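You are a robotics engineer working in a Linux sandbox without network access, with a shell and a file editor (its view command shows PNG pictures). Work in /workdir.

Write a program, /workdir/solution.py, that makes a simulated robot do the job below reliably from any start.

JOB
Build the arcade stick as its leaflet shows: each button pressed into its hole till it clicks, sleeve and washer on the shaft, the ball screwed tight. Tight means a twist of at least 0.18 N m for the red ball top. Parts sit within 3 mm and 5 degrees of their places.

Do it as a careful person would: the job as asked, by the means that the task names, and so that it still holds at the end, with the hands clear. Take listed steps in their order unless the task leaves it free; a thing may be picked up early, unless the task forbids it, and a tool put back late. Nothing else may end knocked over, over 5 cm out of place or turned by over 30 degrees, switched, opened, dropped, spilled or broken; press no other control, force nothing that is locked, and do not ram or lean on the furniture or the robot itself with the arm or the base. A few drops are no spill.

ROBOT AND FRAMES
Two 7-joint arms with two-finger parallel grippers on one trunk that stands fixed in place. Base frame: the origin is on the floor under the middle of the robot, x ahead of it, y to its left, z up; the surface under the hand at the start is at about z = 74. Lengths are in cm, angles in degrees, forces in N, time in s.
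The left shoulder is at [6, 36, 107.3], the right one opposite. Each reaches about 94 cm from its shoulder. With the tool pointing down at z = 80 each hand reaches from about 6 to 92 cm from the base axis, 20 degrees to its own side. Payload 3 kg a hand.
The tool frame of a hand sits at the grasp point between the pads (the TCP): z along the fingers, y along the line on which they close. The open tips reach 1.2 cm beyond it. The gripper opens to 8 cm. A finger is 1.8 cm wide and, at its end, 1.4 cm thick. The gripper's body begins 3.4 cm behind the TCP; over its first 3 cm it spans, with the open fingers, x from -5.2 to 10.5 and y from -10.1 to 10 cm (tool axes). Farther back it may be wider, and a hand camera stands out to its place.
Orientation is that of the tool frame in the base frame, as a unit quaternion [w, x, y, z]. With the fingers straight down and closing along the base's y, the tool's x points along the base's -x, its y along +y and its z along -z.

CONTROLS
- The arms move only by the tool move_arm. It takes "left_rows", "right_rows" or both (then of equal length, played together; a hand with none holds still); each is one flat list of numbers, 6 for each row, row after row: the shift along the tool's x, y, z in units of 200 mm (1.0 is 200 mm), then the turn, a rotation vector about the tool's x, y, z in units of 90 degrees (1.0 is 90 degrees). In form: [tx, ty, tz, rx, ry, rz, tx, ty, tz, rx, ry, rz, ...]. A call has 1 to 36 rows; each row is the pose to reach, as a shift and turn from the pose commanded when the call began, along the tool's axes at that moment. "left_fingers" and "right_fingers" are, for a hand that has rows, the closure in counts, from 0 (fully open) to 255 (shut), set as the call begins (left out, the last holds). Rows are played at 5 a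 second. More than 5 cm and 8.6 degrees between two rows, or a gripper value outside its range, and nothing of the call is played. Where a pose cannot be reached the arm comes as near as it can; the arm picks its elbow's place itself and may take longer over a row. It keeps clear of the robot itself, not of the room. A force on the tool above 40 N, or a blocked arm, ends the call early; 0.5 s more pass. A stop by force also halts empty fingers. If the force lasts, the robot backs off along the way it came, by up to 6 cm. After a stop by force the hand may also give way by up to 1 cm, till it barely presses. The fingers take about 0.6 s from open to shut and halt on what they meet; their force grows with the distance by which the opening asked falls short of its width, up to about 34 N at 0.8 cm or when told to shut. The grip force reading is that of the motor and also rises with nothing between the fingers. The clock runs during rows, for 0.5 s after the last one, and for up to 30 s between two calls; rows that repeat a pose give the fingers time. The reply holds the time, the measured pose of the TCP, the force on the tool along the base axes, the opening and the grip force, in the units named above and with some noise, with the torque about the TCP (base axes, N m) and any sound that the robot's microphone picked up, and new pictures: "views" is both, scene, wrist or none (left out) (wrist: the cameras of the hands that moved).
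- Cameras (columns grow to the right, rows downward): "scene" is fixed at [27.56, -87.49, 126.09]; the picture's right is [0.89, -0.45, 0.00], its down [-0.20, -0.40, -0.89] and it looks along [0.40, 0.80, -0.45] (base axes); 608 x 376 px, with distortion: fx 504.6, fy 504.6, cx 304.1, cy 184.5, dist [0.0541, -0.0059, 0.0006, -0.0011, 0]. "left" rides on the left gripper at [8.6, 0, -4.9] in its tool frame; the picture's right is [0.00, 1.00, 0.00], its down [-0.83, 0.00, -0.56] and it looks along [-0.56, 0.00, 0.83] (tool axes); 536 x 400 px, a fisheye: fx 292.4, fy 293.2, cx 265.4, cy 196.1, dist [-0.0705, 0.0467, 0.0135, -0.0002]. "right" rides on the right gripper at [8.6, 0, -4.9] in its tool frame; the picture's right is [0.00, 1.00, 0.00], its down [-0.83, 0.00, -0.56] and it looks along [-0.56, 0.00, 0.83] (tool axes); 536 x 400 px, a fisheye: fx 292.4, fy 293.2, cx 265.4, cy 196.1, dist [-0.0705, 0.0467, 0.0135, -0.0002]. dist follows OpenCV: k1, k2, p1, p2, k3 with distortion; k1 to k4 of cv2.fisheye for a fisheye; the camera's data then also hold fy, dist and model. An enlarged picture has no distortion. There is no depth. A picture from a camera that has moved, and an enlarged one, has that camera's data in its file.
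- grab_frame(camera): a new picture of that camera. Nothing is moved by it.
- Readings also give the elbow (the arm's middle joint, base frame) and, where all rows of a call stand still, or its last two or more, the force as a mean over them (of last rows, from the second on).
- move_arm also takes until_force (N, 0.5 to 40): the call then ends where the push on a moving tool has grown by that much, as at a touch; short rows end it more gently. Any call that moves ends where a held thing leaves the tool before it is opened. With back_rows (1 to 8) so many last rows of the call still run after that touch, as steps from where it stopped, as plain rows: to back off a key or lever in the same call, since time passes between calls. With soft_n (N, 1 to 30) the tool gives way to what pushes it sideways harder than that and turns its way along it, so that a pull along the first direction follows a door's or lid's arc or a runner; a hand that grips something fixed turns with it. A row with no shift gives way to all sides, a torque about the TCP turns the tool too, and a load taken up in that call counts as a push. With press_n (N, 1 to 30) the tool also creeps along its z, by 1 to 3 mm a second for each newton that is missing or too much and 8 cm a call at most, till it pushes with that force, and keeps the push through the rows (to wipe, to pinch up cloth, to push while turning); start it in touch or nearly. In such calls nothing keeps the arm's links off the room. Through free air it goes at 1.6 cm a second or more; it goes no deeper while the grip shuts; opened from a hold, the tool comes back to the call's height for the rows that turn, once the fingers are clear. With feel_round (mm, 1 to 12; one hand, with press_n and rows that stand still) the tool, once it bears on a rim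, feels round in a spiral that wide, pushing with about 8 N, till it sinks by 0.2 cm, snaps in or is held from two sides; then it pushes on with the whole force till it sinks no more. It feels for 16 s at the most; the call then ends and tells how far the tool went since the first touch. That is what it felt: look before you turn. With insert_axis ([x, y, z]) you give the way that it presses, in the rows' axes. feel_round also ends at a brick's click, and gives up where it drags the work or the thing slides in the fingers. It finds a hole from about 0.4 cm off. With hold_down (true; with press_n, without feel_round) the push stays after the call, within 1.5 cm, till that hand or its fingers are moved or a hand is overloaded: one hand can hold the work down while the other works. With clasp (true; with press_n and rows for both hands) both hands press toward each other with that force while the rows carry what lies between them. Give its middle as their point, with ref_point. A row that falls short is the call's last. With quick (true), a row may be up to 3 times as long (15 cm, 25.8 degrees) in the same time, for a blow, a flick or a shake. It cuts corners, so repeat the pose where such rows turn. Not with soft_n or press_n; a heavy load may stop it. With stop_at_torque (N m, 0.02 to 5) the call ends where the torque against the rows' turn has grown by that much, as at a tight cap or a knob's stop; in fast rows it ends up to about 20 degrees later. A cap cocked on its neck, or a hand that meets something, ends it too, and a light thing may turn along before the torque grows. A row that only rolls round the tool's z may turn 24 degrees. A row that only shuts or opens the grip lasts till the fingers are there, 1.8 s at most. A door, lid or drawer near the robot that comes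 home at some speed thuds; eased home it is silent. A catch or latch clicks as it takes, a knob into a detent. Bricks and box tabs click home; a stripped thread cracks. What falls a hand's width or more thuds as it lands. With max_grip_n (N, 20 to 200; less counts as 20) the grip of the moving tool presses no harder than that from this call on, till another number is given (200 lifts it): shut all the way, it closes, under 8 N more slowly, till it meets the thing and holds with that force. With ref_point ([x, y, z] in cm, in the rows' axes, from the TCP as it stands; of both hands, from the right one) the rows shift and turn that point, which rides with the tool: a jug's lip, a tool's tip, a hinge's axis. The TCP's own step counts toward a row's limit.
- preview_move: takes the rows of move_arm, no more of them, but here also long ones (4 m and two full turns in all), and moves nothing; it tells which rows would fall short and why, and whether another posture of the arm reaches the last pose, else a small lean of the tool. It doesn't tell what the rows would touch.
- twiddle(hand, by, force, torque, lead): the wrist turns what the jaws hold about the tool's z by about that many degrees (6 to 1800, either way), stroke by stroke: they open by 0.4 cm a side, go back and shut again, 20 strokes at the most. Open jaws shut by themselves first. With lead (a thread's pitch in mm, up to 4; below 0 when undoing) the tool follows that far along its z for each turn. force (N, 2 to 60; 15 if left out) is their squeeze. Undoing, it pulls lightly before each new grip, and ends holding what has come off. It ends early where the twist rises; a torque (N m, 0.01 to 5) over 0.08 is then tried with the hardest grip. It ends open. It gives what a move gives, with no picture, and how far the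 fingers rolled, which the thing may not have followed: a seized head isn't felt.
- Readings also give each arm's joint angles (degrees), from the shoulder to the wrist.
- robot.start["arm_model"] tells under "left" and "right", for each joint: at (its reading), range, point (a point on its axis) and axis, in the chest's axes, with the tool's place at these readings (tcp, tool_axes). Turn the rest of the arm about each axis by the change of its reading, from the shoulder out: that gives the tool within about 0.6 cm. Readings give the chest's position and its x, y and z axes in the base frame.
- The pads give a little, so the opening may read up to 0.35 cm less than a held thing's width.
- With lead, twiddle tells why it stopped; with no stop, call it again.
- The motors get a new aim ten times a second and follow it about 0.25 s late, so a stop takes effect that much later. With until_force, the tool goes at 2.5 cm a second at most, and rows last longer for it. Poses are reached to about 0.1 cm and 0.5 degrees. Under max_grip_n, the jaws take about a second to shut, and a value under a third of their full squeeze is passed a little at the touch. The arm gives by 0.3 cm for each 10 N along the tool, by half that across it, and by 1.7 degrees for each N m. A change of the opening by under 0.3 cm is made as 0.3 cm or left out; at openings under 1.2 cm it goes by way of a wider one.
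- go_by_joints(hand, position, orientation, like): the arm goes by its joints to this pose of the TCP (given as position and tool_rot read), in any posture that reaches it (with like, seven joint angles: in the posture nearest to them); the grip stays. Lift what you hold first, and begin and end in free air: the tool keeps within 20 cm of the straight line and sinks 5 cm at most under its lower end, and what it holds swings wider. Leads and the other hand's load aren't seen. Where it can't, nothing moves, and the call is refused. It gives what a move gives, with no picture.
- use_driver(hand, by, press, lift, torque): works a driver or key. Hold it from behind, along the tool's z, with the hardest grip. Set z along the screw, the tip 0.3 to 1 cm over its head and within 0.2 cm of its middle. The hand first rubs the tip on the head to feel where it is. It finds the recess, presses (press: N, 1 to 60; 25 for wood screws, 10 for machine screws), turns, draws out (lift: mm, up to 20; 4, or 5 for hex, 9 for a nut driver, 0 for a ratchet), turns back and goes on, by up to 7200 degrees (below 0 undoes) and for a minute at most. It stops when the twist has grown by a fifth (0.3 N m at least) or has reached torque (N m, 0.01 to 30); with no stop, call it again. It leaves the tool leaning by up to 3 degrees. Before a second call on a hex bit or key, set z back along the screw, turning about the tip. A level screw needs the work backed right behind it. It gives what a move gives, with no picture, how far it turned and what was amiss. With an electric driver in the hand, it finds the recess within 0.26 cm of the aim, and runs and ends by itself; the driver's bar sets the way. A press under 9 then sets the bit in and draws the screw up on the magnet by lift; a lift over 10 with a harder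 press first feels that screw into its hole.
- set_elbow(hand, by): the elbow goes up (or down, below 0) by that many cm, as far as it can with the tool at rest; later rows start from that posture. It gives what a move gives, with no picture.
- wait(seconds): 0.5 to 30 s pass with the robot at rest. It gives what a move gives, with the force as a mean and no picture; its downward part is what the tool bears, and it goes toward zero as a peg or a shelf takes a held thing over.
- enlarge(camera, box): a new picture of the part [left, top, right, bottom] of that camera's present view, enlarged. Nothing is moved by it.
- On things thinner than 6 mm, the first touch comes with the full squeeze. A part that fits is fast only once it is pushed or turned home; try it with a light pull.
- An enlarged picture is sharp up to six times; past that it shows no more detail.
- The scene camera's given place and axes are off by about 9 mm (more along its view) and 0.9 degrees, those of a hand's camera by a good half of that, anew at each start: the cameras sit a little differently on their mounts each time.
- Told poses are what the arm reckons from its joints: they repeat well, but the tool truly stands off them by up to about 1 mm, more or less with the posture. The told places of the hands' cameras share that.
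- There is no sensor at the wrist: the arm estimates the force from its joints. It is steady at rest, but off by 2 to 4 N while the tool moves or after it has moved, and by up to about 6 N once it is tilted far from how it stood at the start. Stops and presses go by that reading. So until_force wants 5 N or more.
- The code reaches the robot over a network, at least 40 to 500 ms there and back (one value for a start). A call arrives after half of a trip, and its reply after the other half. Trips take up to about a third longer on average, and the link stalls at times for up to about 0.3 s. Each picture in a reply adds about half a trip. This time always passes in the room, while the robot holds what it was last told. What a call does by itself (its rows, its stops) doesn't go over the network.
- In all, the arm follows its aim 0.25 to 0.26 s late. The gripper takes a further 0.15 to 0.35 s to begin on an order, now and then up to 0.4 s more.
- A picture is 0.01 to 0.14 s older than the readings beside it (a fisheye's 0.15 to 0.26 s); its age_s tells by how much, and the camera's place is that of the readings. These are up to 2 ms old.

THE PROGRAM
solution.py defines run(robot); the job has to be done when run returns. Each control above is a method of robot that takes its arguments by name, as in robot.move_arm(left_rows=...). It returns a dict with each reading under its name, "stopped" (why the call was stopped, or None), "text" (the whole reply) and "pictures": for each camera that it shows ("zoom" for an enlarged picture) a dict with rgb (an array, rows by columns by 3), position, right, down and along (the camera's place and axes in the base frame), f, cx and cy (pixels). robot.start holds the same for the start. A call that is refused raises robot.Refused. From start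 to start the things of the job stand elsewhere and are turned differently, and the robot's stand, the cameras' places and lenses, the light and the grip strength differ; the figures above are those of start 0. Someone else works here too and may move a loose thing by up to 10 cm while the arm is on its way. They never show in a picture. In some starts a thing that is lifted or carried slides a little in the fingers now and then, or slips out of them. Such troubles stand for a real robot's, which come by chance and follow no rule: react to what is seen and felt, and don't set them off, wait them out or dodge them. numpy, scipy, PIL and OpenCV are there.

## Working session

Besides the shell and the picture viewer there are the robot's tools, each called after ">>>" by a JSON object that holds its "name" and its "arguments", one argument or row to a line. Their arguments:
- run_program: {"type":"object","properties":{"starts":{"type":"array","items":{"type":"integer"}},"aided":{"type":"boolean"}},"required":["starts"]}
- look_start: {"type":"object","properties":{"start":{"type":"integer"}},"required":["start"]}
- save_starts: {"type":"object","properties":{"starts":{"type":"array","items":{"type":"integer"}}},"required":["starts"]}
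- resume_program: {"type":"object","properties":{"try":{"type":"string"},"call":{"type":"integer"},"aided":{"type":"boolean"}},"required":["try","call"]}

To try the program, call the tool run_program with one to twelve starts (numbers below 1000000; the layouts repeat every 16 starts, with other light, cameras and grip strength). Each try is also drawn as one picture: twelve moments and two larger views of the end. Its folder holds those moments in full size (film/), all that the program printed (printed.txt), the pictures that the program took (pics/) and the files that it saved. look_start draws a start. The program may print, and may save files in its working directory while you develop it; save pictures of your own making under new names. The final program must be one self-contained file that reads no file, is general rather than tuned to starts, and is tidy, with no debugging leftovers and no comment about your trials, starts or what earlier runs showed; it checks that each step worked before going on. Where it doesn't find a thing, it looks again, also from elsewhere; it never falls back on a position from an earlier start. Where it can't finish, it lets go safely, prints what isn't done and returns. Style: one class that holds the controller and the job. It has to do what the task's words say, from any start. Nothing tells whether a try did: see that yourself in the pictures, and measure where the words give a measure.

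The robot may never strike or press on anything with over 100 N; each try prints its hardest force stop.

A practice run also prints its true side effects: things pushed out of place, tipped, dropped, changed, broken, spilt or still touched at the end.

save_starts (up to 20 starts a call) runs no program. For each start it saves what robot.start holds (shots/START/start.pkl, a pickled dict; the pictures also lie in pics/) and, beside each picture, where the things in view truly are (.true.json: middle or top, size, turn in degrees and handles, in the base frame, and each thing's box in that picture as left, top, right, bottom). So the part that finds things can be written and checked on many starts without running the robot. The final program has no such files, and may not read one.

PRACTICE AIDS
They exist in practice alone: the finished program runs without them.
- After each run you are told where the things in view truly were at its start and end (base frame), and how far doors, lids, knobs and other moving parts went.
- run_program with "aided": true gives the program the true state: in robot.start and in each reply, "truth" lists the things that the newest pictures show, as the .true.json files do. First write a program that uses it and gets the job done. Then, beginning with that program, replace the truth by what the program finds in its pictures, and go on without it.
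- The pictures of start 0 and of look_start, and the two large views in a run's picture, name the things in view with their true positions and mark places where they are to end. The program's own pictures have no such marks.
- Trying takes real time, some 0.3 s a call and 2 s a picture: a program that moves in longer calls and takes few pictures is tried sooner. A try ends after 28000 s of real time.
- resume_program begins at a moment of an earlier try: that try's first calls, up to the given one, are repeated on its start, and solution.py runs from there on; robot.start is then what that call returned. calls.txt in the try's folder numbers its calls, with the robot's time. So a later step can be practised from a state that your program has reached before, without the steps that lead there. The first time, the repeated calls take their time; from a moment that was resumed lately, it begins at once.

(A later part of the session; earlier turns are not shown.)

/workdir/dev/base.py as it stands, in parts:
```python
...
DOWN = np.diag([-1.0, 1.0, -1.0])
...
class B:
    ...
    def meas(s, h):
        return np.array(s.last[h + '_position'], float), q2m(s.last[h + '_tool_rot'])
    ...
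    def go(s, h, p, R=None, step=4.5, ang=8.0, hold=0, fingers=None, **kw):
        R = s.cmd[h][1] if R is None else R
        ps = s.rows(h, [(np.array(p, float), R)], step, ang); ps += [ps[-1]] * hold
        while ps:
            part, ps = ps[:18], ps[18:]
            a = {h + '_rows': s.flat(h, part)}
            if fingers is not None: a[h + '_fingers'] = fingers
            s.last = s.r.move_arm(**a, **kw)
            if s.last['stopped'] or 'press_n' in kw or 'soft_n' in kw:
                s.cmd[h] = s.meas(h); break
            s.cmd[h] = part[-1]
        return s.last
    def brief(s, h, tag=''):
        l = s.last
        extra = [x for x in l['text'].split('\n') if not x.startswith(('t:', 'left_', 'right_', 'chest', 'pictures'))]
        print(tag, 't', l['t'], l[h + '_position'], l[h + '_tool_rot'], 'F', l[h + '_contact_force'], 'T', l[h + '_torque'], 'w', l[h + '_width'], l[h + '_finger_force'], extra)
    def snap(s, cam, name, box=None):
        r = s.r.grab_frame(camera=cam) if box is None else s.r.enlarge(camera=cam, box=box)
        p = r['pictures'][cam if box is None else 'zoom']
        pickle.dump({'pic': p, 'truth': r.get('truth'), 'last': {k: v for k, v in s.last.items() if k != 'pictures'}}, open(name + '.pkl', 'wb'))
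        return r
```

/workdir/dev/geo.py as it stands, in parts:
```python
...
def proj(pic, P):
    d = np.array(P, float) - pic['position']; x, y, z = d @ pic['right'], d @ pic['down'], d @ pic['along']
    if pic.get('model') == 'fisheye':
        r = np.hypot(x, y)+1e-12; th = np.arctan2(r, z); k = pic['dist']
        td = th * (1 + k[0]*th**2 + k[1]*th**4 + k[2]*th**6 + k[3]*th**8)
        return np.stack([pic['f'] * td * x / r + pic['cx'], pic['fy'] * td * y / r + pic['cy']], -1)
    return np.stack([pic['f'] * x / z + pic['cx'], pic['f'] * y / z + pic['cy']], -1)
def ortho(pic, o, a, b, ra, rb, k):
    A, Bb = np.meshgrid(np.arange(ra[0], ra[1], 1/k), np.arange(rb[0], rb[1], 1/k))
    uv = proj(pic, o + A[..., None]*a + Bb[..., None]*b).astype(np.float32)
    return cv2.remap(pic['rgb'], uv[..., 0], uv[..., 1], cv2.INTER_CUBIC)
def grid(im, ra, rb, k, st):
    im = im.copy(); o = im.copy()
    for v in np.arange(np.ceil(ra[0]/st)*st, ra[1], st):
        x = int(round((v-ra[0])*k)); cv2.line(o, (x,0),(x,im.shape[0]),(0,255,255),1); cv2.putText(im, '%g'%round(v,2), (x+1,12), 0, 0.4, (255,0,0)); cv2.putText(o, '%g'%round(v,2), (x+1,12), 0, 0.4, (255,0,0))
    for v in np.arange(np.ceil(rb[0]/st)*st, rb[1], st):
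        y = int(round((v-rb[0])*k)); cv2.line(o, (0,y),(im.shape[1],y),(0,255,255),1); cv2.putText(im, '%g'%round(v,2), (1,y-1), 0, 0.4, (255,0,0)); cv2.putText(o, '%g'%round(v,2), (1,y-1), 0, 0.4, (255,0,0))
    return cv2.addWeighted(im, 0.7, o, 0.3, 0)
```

View /workdir/pics/m0.png

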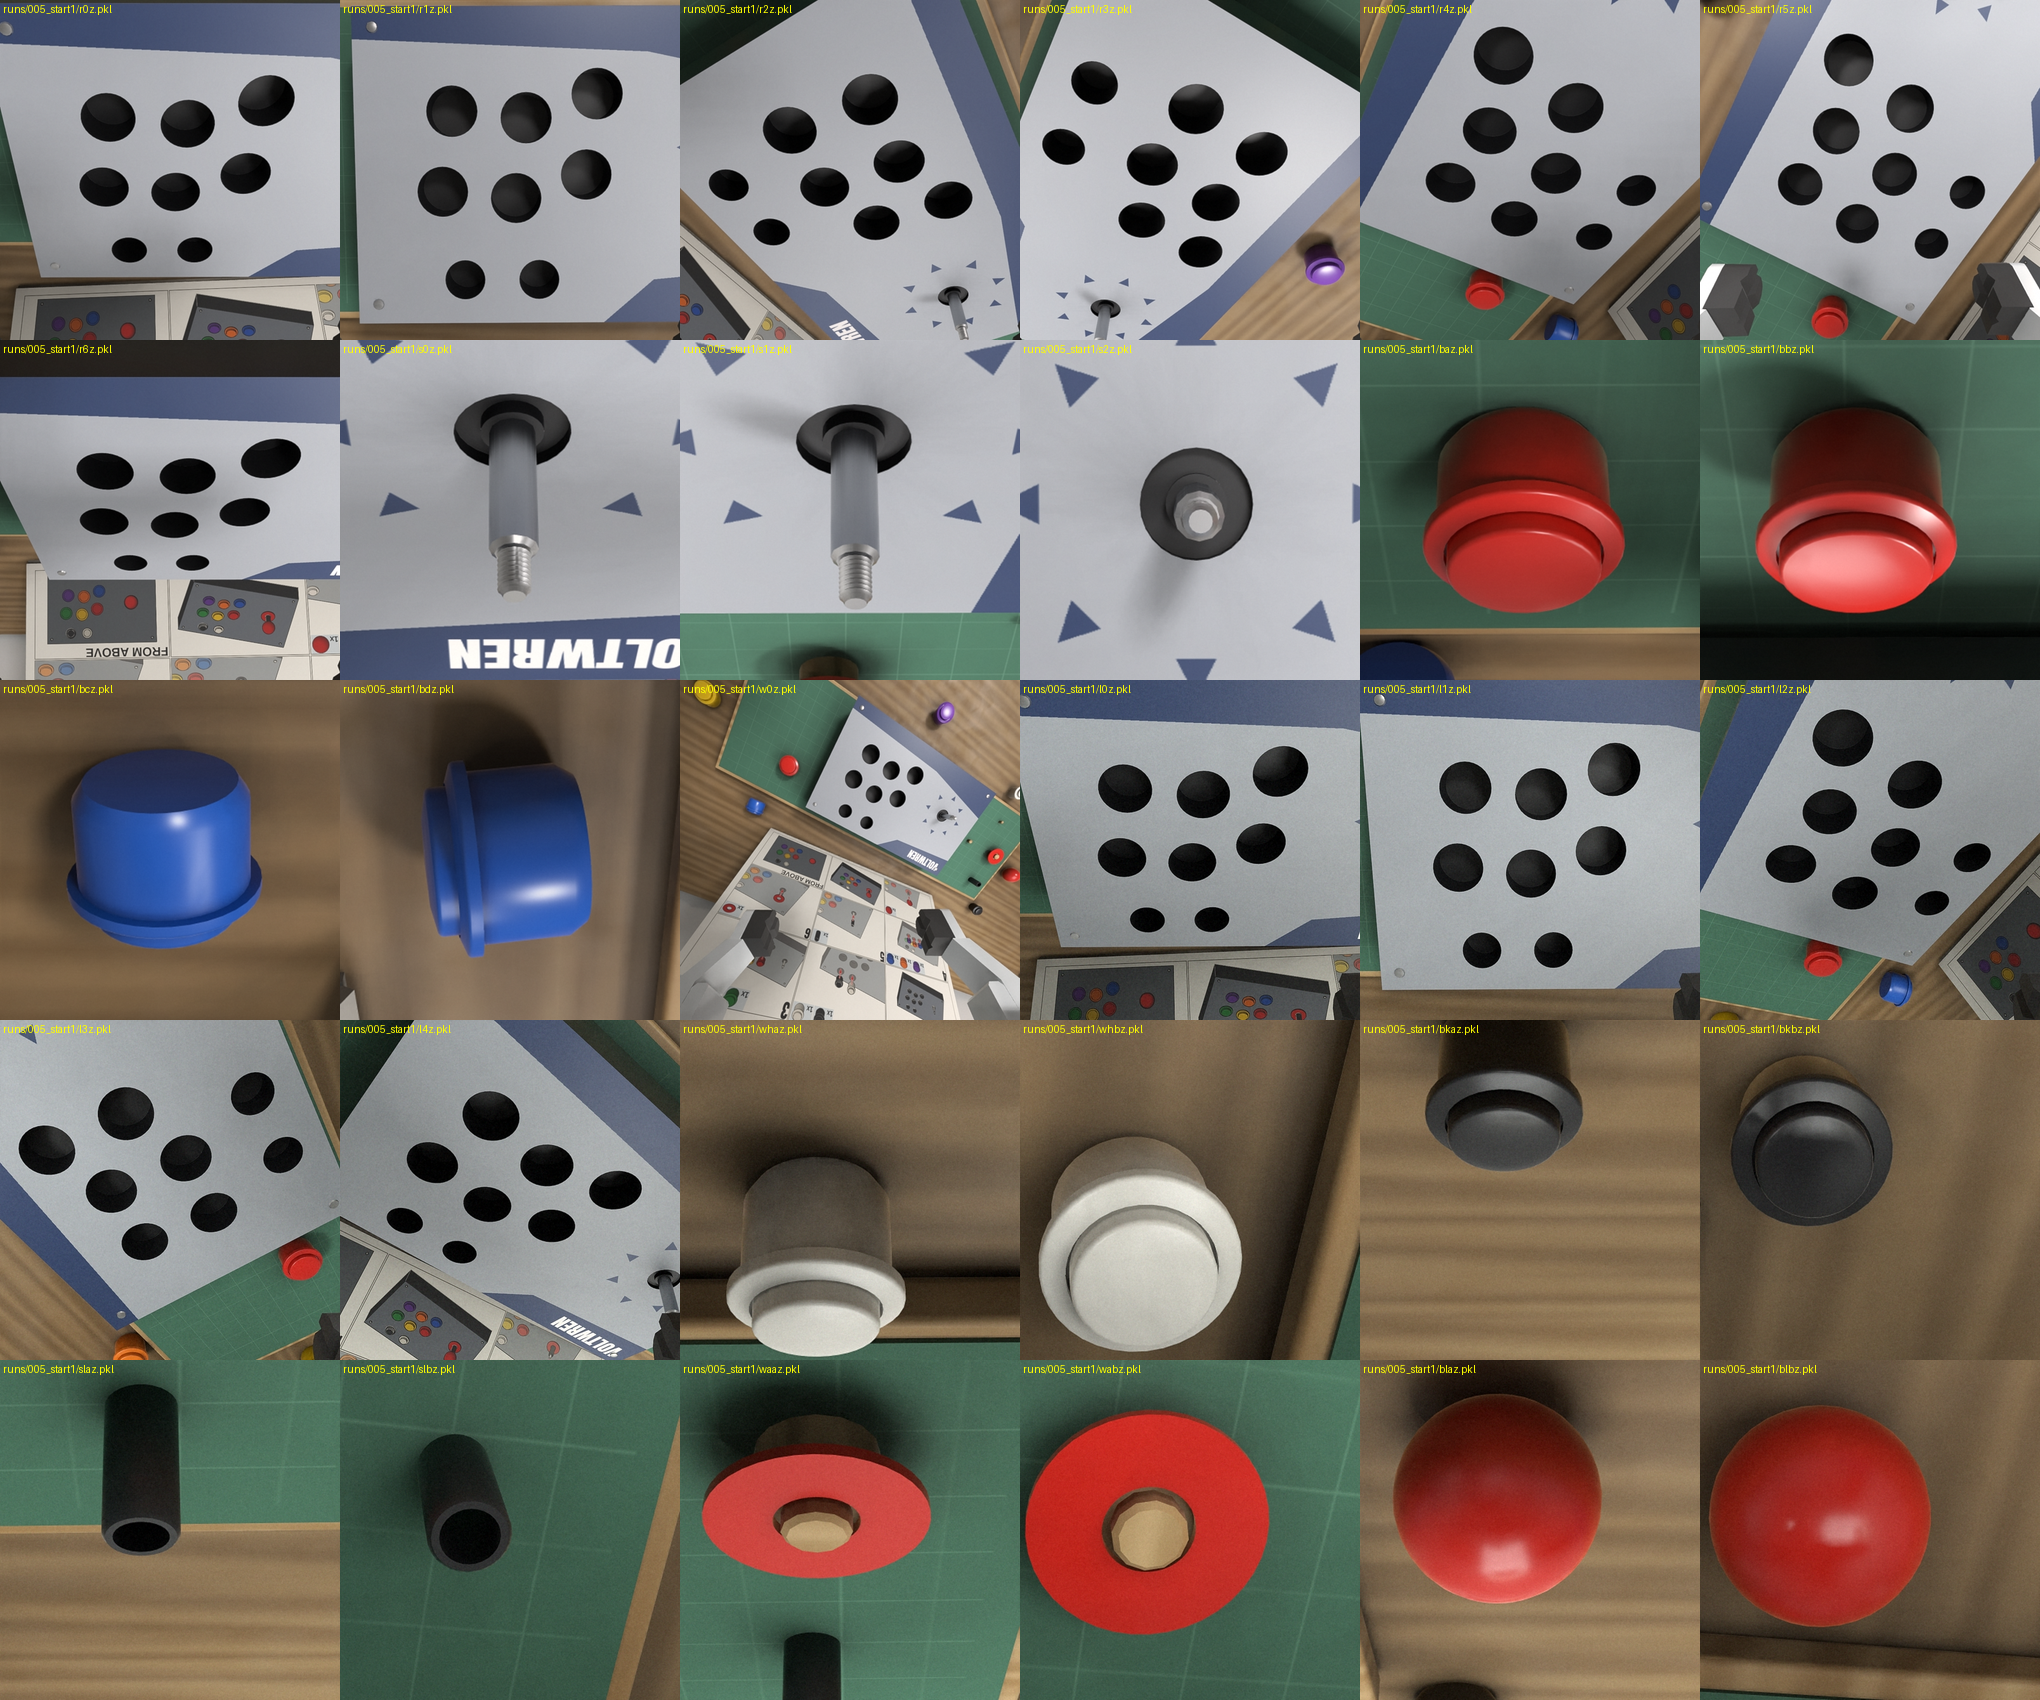

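```bash
cd /workdir; cat > dev/cal1.py <<'EOF'
import sys; sys.path.insert(0,'dev')
from geo import *
from scipy.optimize import least_squares
from scipy.ndimage import map_coordinates
R='runs/005_start1/'
def load(n): return pickle.load(open(R+n+'z.pkl','rb'))['pic']
def cam(pic, c):
    M=np.stack([pic['right'],pic['down'],pic['along']],1); u,s,vt=np.linalg.svd(M); M=u@vt
    return pic['position']+M@c[:3], M@Rot.from_rotvec(c[3:]).as_matrix()
def back(pic,c,uv,z):
    p,M=cam(pic,c); d=np.c_[(uv[:,0]-pic['cx'])/pic['f'],(uv[:,1]-pic['cy'])/pic['f'],np.ones(len(uv))]@M.T
    return p+d*((z-p[2])/d[:,2])[:,None]
C=np.array([62,-4.])
H0=np.array([[6.8,-4],[6.8,-8.5],[.5,-1.2],[1.8,-5.4],[1.4,-9.8],[-4.3,-.6],[-3,-4.8],[-3.4,-9.2]])
obs=[]
for n in ['r%d'%i for i in range(7)]+['l%d'%i for i in range(5)]:
    pic=load(n); g=pic['rgb'].astype(np.float32).mean(2)
    m=(g<0.45*np.percentile(g,60)).astype(np.uint8)
    cs,_=cv2.findContours(m,cv2.RETR_EXTERNAL,cv2.CHAIN_APPROX_NONE)
    k=0
    for c in cs:
        if len(c)<60: continue
        e=cv2.fitEllipse(c); 
        if abs(cv2.contourArea(c)/(np.pi*e[1][0]*e[1][1]/4)-1)>0.03: continue
        P=back(pic,np.zeros(6),np.array([e[0]]),80.2)[0,:2]-C
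        d=np.linalg.norm(H0-P,axis=1); i=d.argmin()
        if d[i]>1.8: continue
        t=np.linspace(0,2*np.pi,60,endpoint=False); a=np.radians(e[2]); Q=np.array([[np.cos(a),-np.sin(a)],[np.sin(a),np.cos(a)]])
        pts=np.c_[e[1][0]/2*np.cos(t),e[1][1]/2*np.sin(t)]@Q.T+e[0]; nn=np.c_[np.cos(t)/e[1][0],np.sin(t)/e[1][1]]@Q.T; nn/=np.linalg.norm(nn,axis=1)[:,None]
        s=np.arange(-4,4.01,0.25); X=pts[:,None]+nn[:,None]*s[None,:,None]
        v=map_coordinates(g,[X[...,1],X[...,0]],order=1); dv=np.maximum(np.diff(v,axis=1),0)**2
        off=(dv*(s[1:]-0.125)).sum(1)/dv.sum(1)
        obs.append((n,pic,i,pts+nn*off[:,None])); k+=1
    print(n,k,pic['f'],pic['cx'],pic['cy'])
names=sorted(set(o[0] for o in obs))
def res(x,lat=False):
    cr,cl,H,z,rad,dl=x[:6],x[6:12],x[12:28].reshape(8,2),x[28],x[29:31],x[31:34]
    off=x[34:].reshape(-1,6)
    out=[]
    for n,pic,i,uv in obs:
        l=n[0]=='l'
        P=back(pic,(cl if l else cr)+off[names.index(n)],uv,z+l*dl[2])[:,:2]-C-l*dl[:2]
        out.append((np.linalg.norm(P-H[i],axis=1)-rad[int(i>1)])/0.02)
    out.append((off/[.03,.03,.03,.001,.001,.001]).ravel())
    return np.concatenate(out)
x0=np.r_[np.zeros(12),H0.ravel(),80.2,1.2,1.5,0,0,0,np.zeros(6*len(names))]
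s=least_squares(res,x0); x=s.x
np.set_printoptions(precision=3,suppress=True)
print('rms',np.sqrt(np.mean(s.fun**2))*0.02); print(x[:3],np.degrees(x[3:6]),x[6:9],np.degrees(x[9:12])); print(x[12:28].reshape(8,2)); print(x[28:34]); print(x[34:].reshape(-1,6)*[1,1,1,57.3,57.3,57.3])
np.save('dev/cal1.npy',x)
EOF
python3 dev/cal1.py
```

```text
r0 8 665.8 260.4 256.7Traceback (most recent call last):
  File "/workdir/dev/cal1.py", line 24, in <module>
    if abs(cv2.contourArea(c)/(np.pi*e[1][0]*e[1][1]/4)-1)>0.03: continue
           ~~~~~~~~~~~~~~~~~~^^~~~~~~~~~~~~~~~~~~~~~~~~
ZeroDivisionError: float division by zero
```

```bash
cd /workdir; sed -i 's|e\[1\]\[1\]/4)-1)>0.03|e[1][1]/4+1e-9)-1)>0.03|' dev/cal1.py; time python3 dev/cal1.py
```

```text
r0 8 665.8 260.4 256.7
r1 8 665.8 260.4 256.7
r2 8 665.8 260.4 256.7
r3 8 665.8 260.4 256.7
r4 8 665.8 260.4 256.7
r5 8 427.7 261.8 259.0
r6 8 665.8 260.4 256.7
l0 8 665.8 260.4 256.7
l1 8 665.8 260.4 256.7
l2 8 665.8 260.4 256.7
l3 8 665.8 260.4 256.7
l4 8 665.8 260.4 256.7
rms 0.005124228505059698
[-0.095 -0.322  0.044] [0.298 0.312 0.117] [ 0.251 -0.001 -0.31 ] [-0.237  0.051  0.351]
[[ 6.759 -3.974]
 [ 6.757 -8.438]
 [ 0.41  -1.196]
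 [ 1.798 -5.361]
 [ 1.4   -9.724]
 [-4.349 -0.599]
 [-2.962 -4.764]
 [-3.36  -9.126]]
[80.156  1.197  1.495 -0.035  0.026 -0.141]
[[-0.005  0.012  0.017  0.001  0.     0.001]
 [ 0.002 -0.001 -0.012  0.004 -0.006  0.015]
 [-0.005 -0.014  0.02   0.002  0.011 -0.005]
 [-0.001  0.001 -0.007 -0.01  -0.011 -0.039]
 [ 0.009  0.002 -0.018  0.002  0.005  0.028]
 [ 0.018 -0.006  0.047  0.025  0.03   0.007]
 [-0.019  0.006  0.008  0.006 -0.032  0.006]
 [ 0.014 -0.005 -0.016 -0.004  0.018  0.006]
 [-0.002  0.001  0.005 -0.045  0.019  0.009]
 [-0.002 -0.001 -0.008  0.012 -0.021 -0.023]
 [-0.013  0.012 -0.048 -0.011 -0.021 -0.003]
 [ 0.004 -0.007  0.012  0.017  0.008 -0.001]]
real	0m8.211s
user	0m9.613s
sys	0m0.152s
```

```bash
cd /workdir; cat >> dev/cal1.py <<'EOF'
H1=np.array([[6.8,-4],[6.8,-8.5],[.4,-1.2],[1.8,-5.4],[1.4,-9.8],[-4.4,-.6],[-3,-4.8],[-3.4,-9.2]])
def res2(y):
    x=np.r_[y[:12],(H1+y[12:14]).ravel(),y[14:]]; return res(x)
s=least_squares(res2,np.r_[x[:12],0,0,x[28:]]); y=s.x
print('rms',np.sqrt(np.mean(s.fun**2))*0.02); print(y[:3],np.degrees(y[3:6]),y[6:9],np.degrees(y[9:12])); print(y[12:20]); print(y[20:].reshape(-1,6)*[1,1,1,57.3,57.3,57.3])
np.save('dev/cal1.npy',y)
def fixed(n,f='z'):
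    pic=pickle.load(open(R+n+f+'.pkl','rb'))['pic']; p,M=cam(pic,y[:6] if n[0] in 'rs' and n[:2]!='sl' or n in('ba','bb','bc','bd','w0') else y[6:12]); pic=dict(pic); pic.update(position=p,right=M[:,0],down=M[:,1],along=M[:,2]); return pic
X,Y,Z=np.eye(3)
ims=[]
ims.append(grid(ortho(fixed('s2'),np.r_[C,y[14]],Y,X,(6,10),(-3,1),150),(6,10),(-3,1),150,.5))
ims.append(grid(ortho(fixed('s0'),np.r_[C+[-1,8],80],Y,-Z,(-2,2),(-4.5,-0.5),150),(-2,2),(-4.5,-0.5),150,.5))
ims.append(grid(ortho(fixed('s1'),np.r_[C+[-1,8],80],X,-Z,(-2,2),(-4.5,-0.5),150),(-2,2),(-4.5,-0.5),150,.5))
cv2.imwrite('pics/m0.png',np.hstack(ims)[...,::-1])
ims=[grid(ortho(fixed('w0','f'),np.r_[C,z],Y,X,(-36,36),(-14,26),20),(-36,36),(-14,26),20,2) for z in (80,75.2)]
cv2.imwrite('pics/m1.png',np.vstack(ims)[...,::-1])
EOF
python3 dev/cal1.py | tail -15
```

```text
rms 0.005179275019857251
[-0.096 -0.309 -0.179] [0.308 0.321 0.098] [ 0.245  0.005 -0.535] [-0.229  0.066  0.333]
[ 0.01   0.051 80.181  1.206  1.508 -0.038  0.021 -0.153]
[[-0.006  0.017  0.011  0.01   0.006  0.003]
 [ 0.003 -0.001 -0.012  0.021 -0.002  0.013]
 [-0.002 -0.014  0.019  0.003 -0.006 -0.009]
 [-0.004 -0.002 -0.001 -0.029 -0.018 -0.041]
 [ 0.009 -0.    -0.018 -0.005  0.02   0.034]
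 [ 0.016 -0.002  0.037  0.031  0.04   0.009]
 [-0.018  0.003 -0.003  0.023 -0.029  0.003]
 [ 0.01  -0.006 -0.019 -0.021  0.032  0.01 ]
 [-0.002  0.002  0.003 -0.06   0.013  0.006]
 [ 0.001 -0.003 -0.02   0.009 -0.035 -0.027]
 [-0.008  0.005 -0.004  0.002 -0.042 -0.007]
 [ 0.001  0.001  0.006  0.016  0.021  0.006]]
```

View /workdir/pics/m0.png

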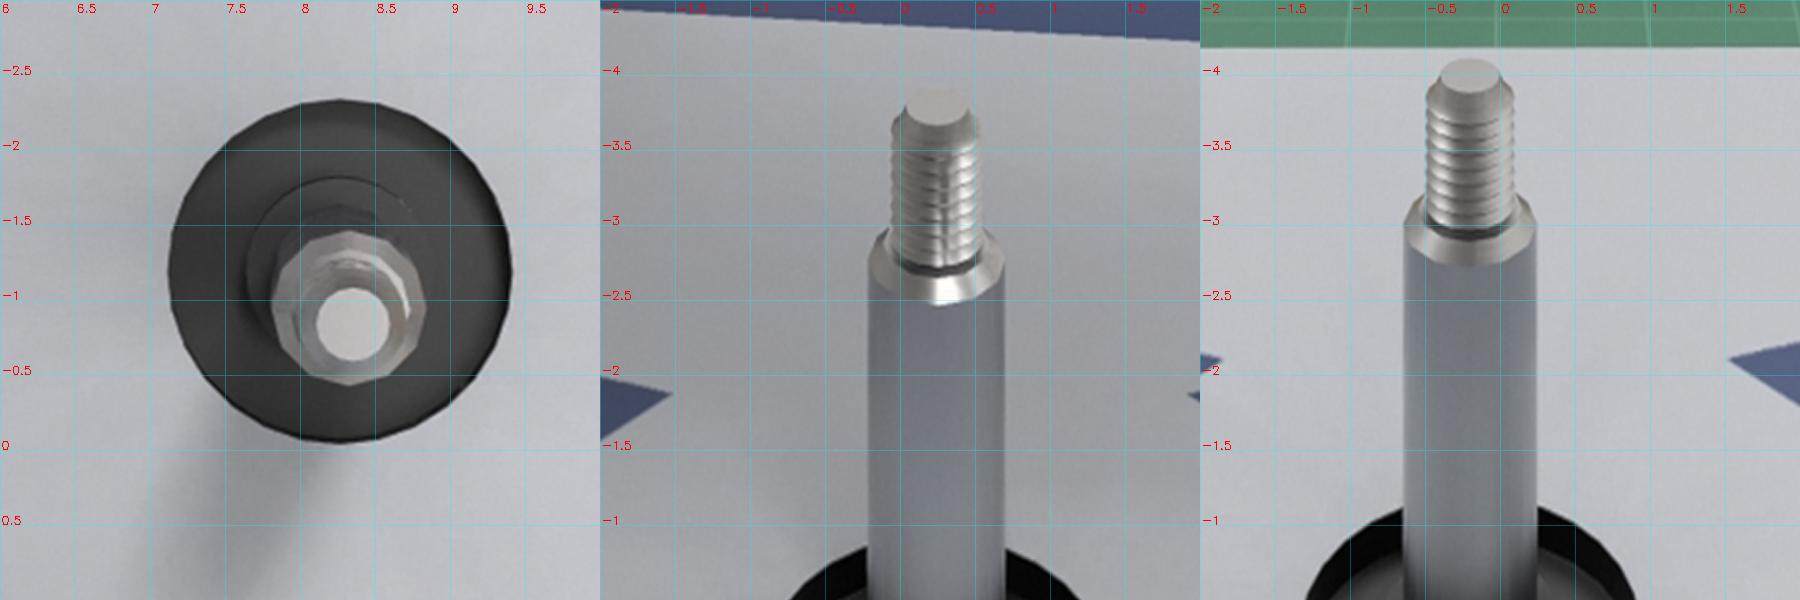

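View /workdir/pics/m1.png

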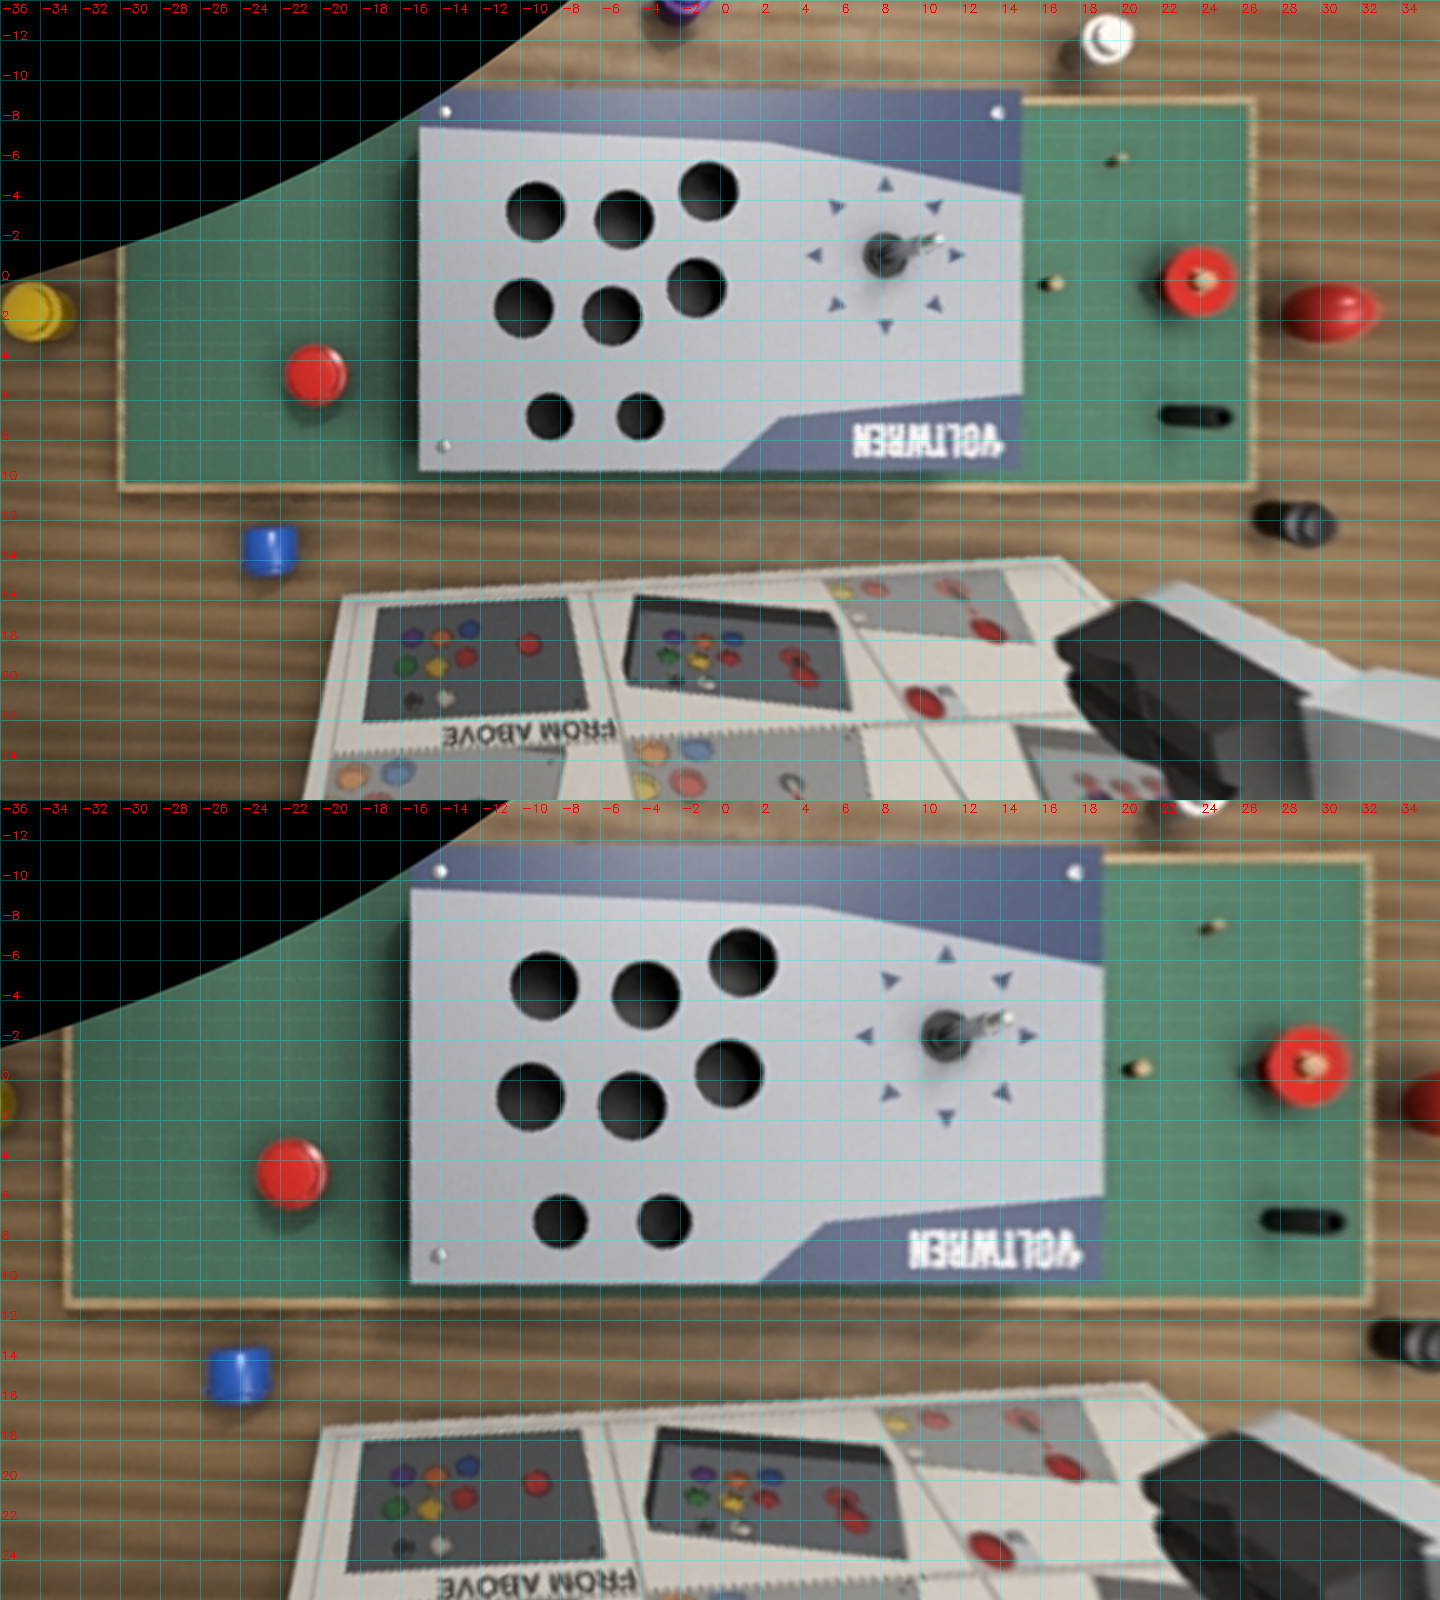

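```bash
cd /workdir; cat > dev/cal2.py <<'EOF'
import sys; sys.path.insert(0,'dev')
from geo import *
y=np.load('dev/cal1.npy'); R='runs/005_start1/'
def cam(pic, c):
    M=np.stack([pic['right'],pic['down'],pic['along']],1); u,s,vt=np.linalg.svd(M); M=u@vt
    return pic['position']+M@c[:3], M@Rot.from_rotvec(c[3:]).as_matrix()
def fixed(n,f='z'):
    pic=pickle.load(open(R+n+f+'.pkl','rb'))['pic']; p,M=cam(pic,y[:6] if n[0] in 'rs' and n[:2]!='sl' or n in('ba','bb','bc','bd','w0') else y[6:12]); pic=dict(pic); pic.update(position=p,right=M[:,0],down=M[:,1],along=M[:,2]); return pic
X,Y,Z=np.eye(3)
if __name__=='__main__':
    ims=[]
    for n,o,a,b in (('bd',[76.7,-27.9,75.6],X,Y),('ba',[66.7,-24.9,75.2+1.3],Y,-Z),('wha',[47.8,19.4,74+1.3-.15],Y,-Z),('sla',[69,23.7,75.2+1.3-.15],Y,-Z)):
        p=fixed(n)
        if n=='bd': b=np.cross(p['along'],a)
        im=ortho(p,np.array(o),a,b,(-2.2,2.2),(-2.2,2.2),200); im=(255*(im/255.)**0.6).astype(np.uint8)
        ims.append(grid(im,(-2.2,2.2),(-2.2,2.2),200,.2))
    cv2.imwrite('pics/m0.png',np.vstack([np.hstack(ims[:2]),np.hstack(ims[2:])])[...,::-1])
EOF
python3 dev/cal2.py
```

```text
(no output)
```

View /workdir/pics/m0.png

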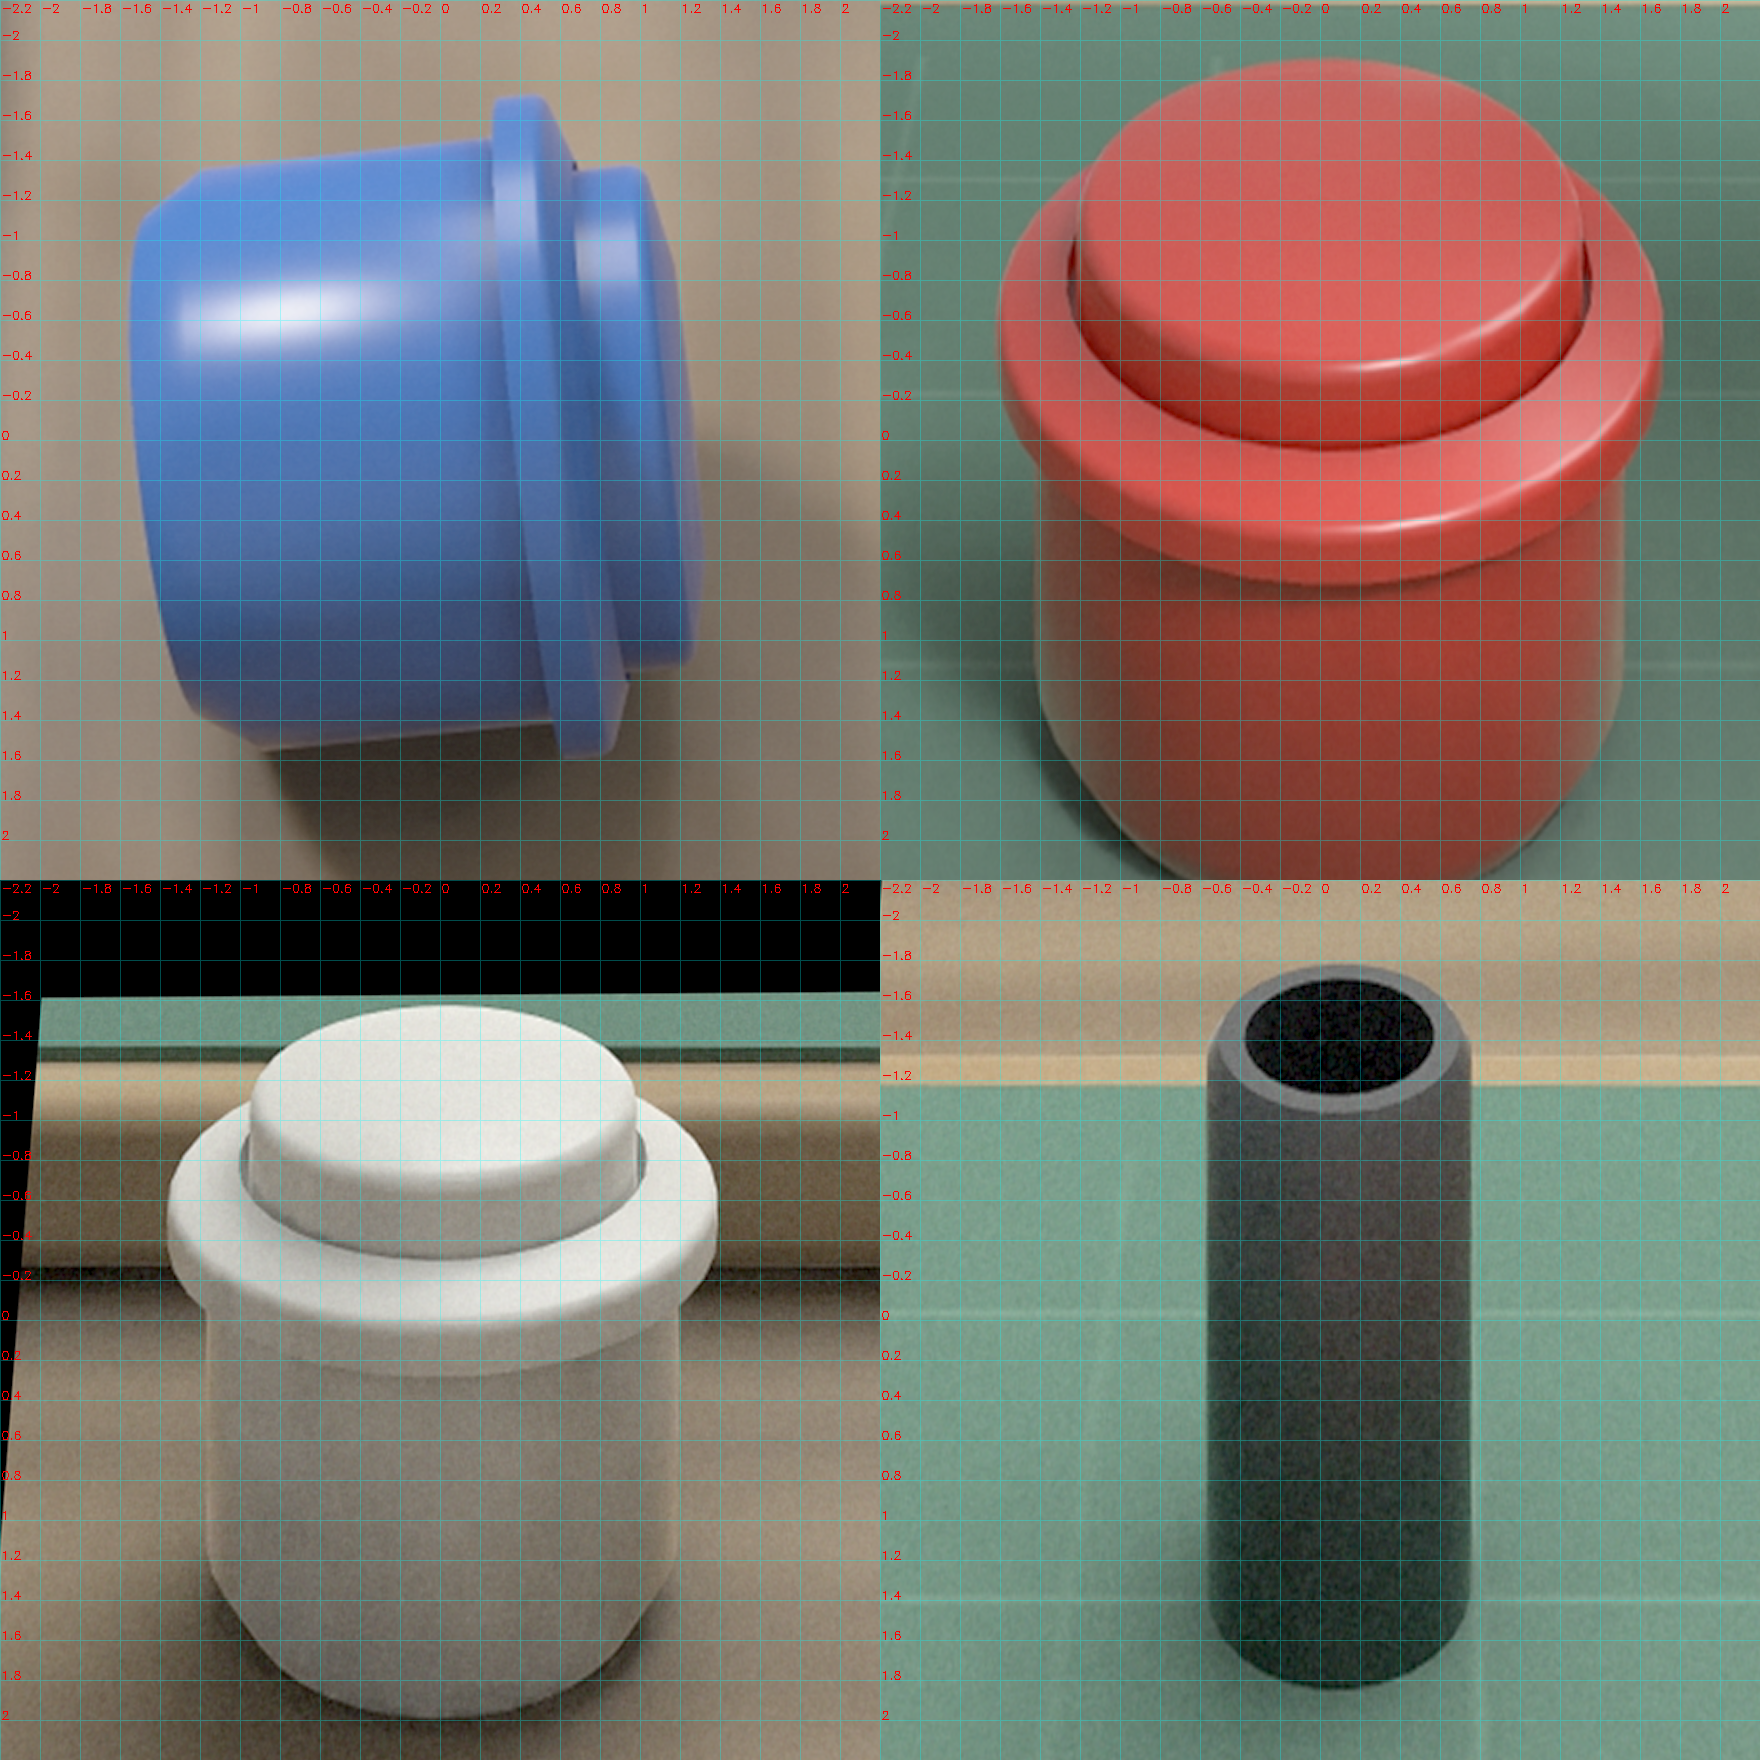

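```bash
cd /workdir; python3 - <<'EOF'
s=open('dev/base.py').read()
s=s.replace("""            s.cmd[h] = part[-1]
""","""            s.cmd[h] = part[-1]
            m = s.meas(h)
            if np.linalg.norm(m[0]-s.cmd[h][0]) > 0.8 and np.linalg.norm(s.last[h+'_contact_force']) < 6: print('resync'); s.cmd[h] = m
""")
s=s.replace("""if not x.startswith(('t:', 'left_', 'right_', 'chest', 'pictures'))""","""if not x.startswith(('t:', 'left_', 'right_', 'chest', 'pictures', 'left joints', 'right joints'))""")
s+='''    def grip(s, h, w, **kw):
        return s.go(h, s.cmd[h][0], hold=1, fingers=int(round(255 * (1 - w / 8))), **kw)
    def tr(s, name):
        for t in s.last.get('truth') or []:
            if t['name'].startswith(name): return t
    def show(s, name):
        t = s.tr(name); print('   ', name, t and (t['centre'], t['tilt'], t['yaw'], t['foot_top_z']))
'''
open('dev/base.py','w').write(s)
EOF
cat > dev/e4.py <<'EOF'
def run(robot):
    b = B(robot)
    T = {t['name']: np.array(t['centre']) for t in robot.start['truth']}
    c = T['arcade stick case'].copy(); c[2] = 80.2
    Z = np.array([0, 0, 1.0])
    h = 'right'
    b.go('left', [45, 45, 105], DOWN)
    for name, hole in (('red', [.4, -1.2, 0]), ('yellow', [1.8, -5.4, 0])):
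        P = T[name + ' arcade button'] - 1.3 * Z
        b.go(h, P + 12 * Z, DOWN, fingers=90); b.go(h, P + 2.75 * Z, hold=2); b.brief(h, 'at')
        b.grip(h, 0, views='wrist'); b.brief(h, 'grip'); b.show(name)
        b.go(h, P + 12 * Z, hold=1, views='wrist'); b.brief(h, 'lift'); b.show(name)
        b.snap(h, name + 'held', [168, 200, 368, 400])
        H = c + hole + ([0.15, 0, 0] if name == 'yellow' else 0)
        b.go(h, H + 5 * Z); b.go(h, H + 3.1 * Z, hold=2, views='wrist'); b.brief(h, 'hover'); b.show(name)
        b.snap(h, name + 'hover', [168, 200, 368, 400])
        for z in (2.6, 2.3, 2.0, 1.7):
            b.go(h, H + z * Z, hold=2); b.brief(h, 'in %g' % z)
        b.grip(h, 4.2, views='wrist'); b.brief(h, 'open'); b.show(name)
        b.go(h, H + 5 * Z, views='wrist'); b.show(name)
        b.grip(h, 0.6); b.brief(h, 'shut')
        for z in (3.0, 2.7, 2.4, 2.2, 2.0, 1.8, 1.6, 1.4, 1.2, 1.0):
            b.go(h, H + z * Z, hold=2); b.brief(h, 'press %g' % z); 
            if b.last['stopped'] or b.last[h + '_contact_force'][2] > 28: break
        b.go(h, H + 7 * Z, views='wrist'); b.show(name)
    b.go(h, [45, -45, 105], DOWN)
    h = 'left'
    S = c + [-1.2, 8.2, 0]
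    P = T['shaft sleeve'] - 1.35 * Z
    b.go(h, P + 12 * Z, DOWN, fingers=150); b.go(h, P + 2.7 * Z, hold=2); b.brief(h, 'at')
    b.grip(h, 0, views='wrist'); b.brief(h, 'grip'); b.show('shaft')
    b.go(h, P + 14 * Z, hold=1); b.go(h, S + 9 * Z); b.go(h, S + 6.7 * Z, hold=2, views='wrist'); b.show('shaft')
    b.snap(h, 'sleevehover', [168, 200, 368, 400])
    for z in (6, 5.5, 5, 4.5, 4):
        b.go(h, S + z * Z, hold=2); b.brief(h, 'in %g' % z)
    b.grip(h, 3, views='wrist'); b.brief(h, 'open'); b.show('shaft')
    b.go(h, S + 8 * Z, views='wrist'); b.show('shaft')
    P = T['red dust washer']
    b.go(h, P + 12 * Z, DOWN, fingers=70); b.go(h, P + 0.5 * Z, hold=2); b.brief(h, 'at')
    b.grip(h, 0, views='wrist'); b.brief(h, 'grip'); b.show('red dust')
    b.go(h, P + 12 * Z, hold=1); b.go(h, S + 7 * Z); b.go(h, S + 4.7 * Z, hold=2, views='wrist'); b.show('red dust')
    b.snap(h, 'washerhover', [168, 200, 368, 400])
    for z in (3.5, 3.2, 2.9, 2.5, 1.6):
        b.go(h, S + z * Z, hold=2); b.brief(h, 'in %g' % z)
    b.grip(h, 5, views='wrist'); b.brief(h, 'open'); b.show('red dust')
    b.go(h, S + 8 * Z, views='wrist'); b.show('red dust')
    P = T['red ball top'] - 1.7 * Z
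    b.go(h, P + 14 * Z, DOWN, fingers=70); b.go(h, P + 1.9 * Z, hold=2); b.brief(h, 'at')
    b.grip(h, 0, views='wrist'); b.brief(h, 'grip'); b.show('red ball')
    b.go(h, P + 14 * Z, hold=1); b.go(h, S + 8 * Z); b.go(h, S + 6 * Z, hold=2, views='wrist'); b.show('red ball')
    b.snap(h, 'ballhover', [168, 200, 368, 400])
    for z in (5.6, 5.4, 5.2, 5.0, 4.8):
        b.go(h, S + z * Z, hold=2); b.brief(h, 'in %g' % z)
        if b.last[h + '_contact_force'][2] > 5: break
    for i in range(4):
        b.last = robot.twiddle(hand=h, by=1080, force=20, torque=0.25, lead=1.0); b.brief(h, 'twiddle')
        b.last.update(truth=robot.grab_frame(camera=h)['truth']); b.show('red ball')
    b.cmd[h] = b.meas(h)
    b.go(h, S + 12 * Z, fingers=0, views='both'); b.show('red ball')
EOF
cat dev/base.py dev/e4.py > solution.py
```

```text
(no output)
```

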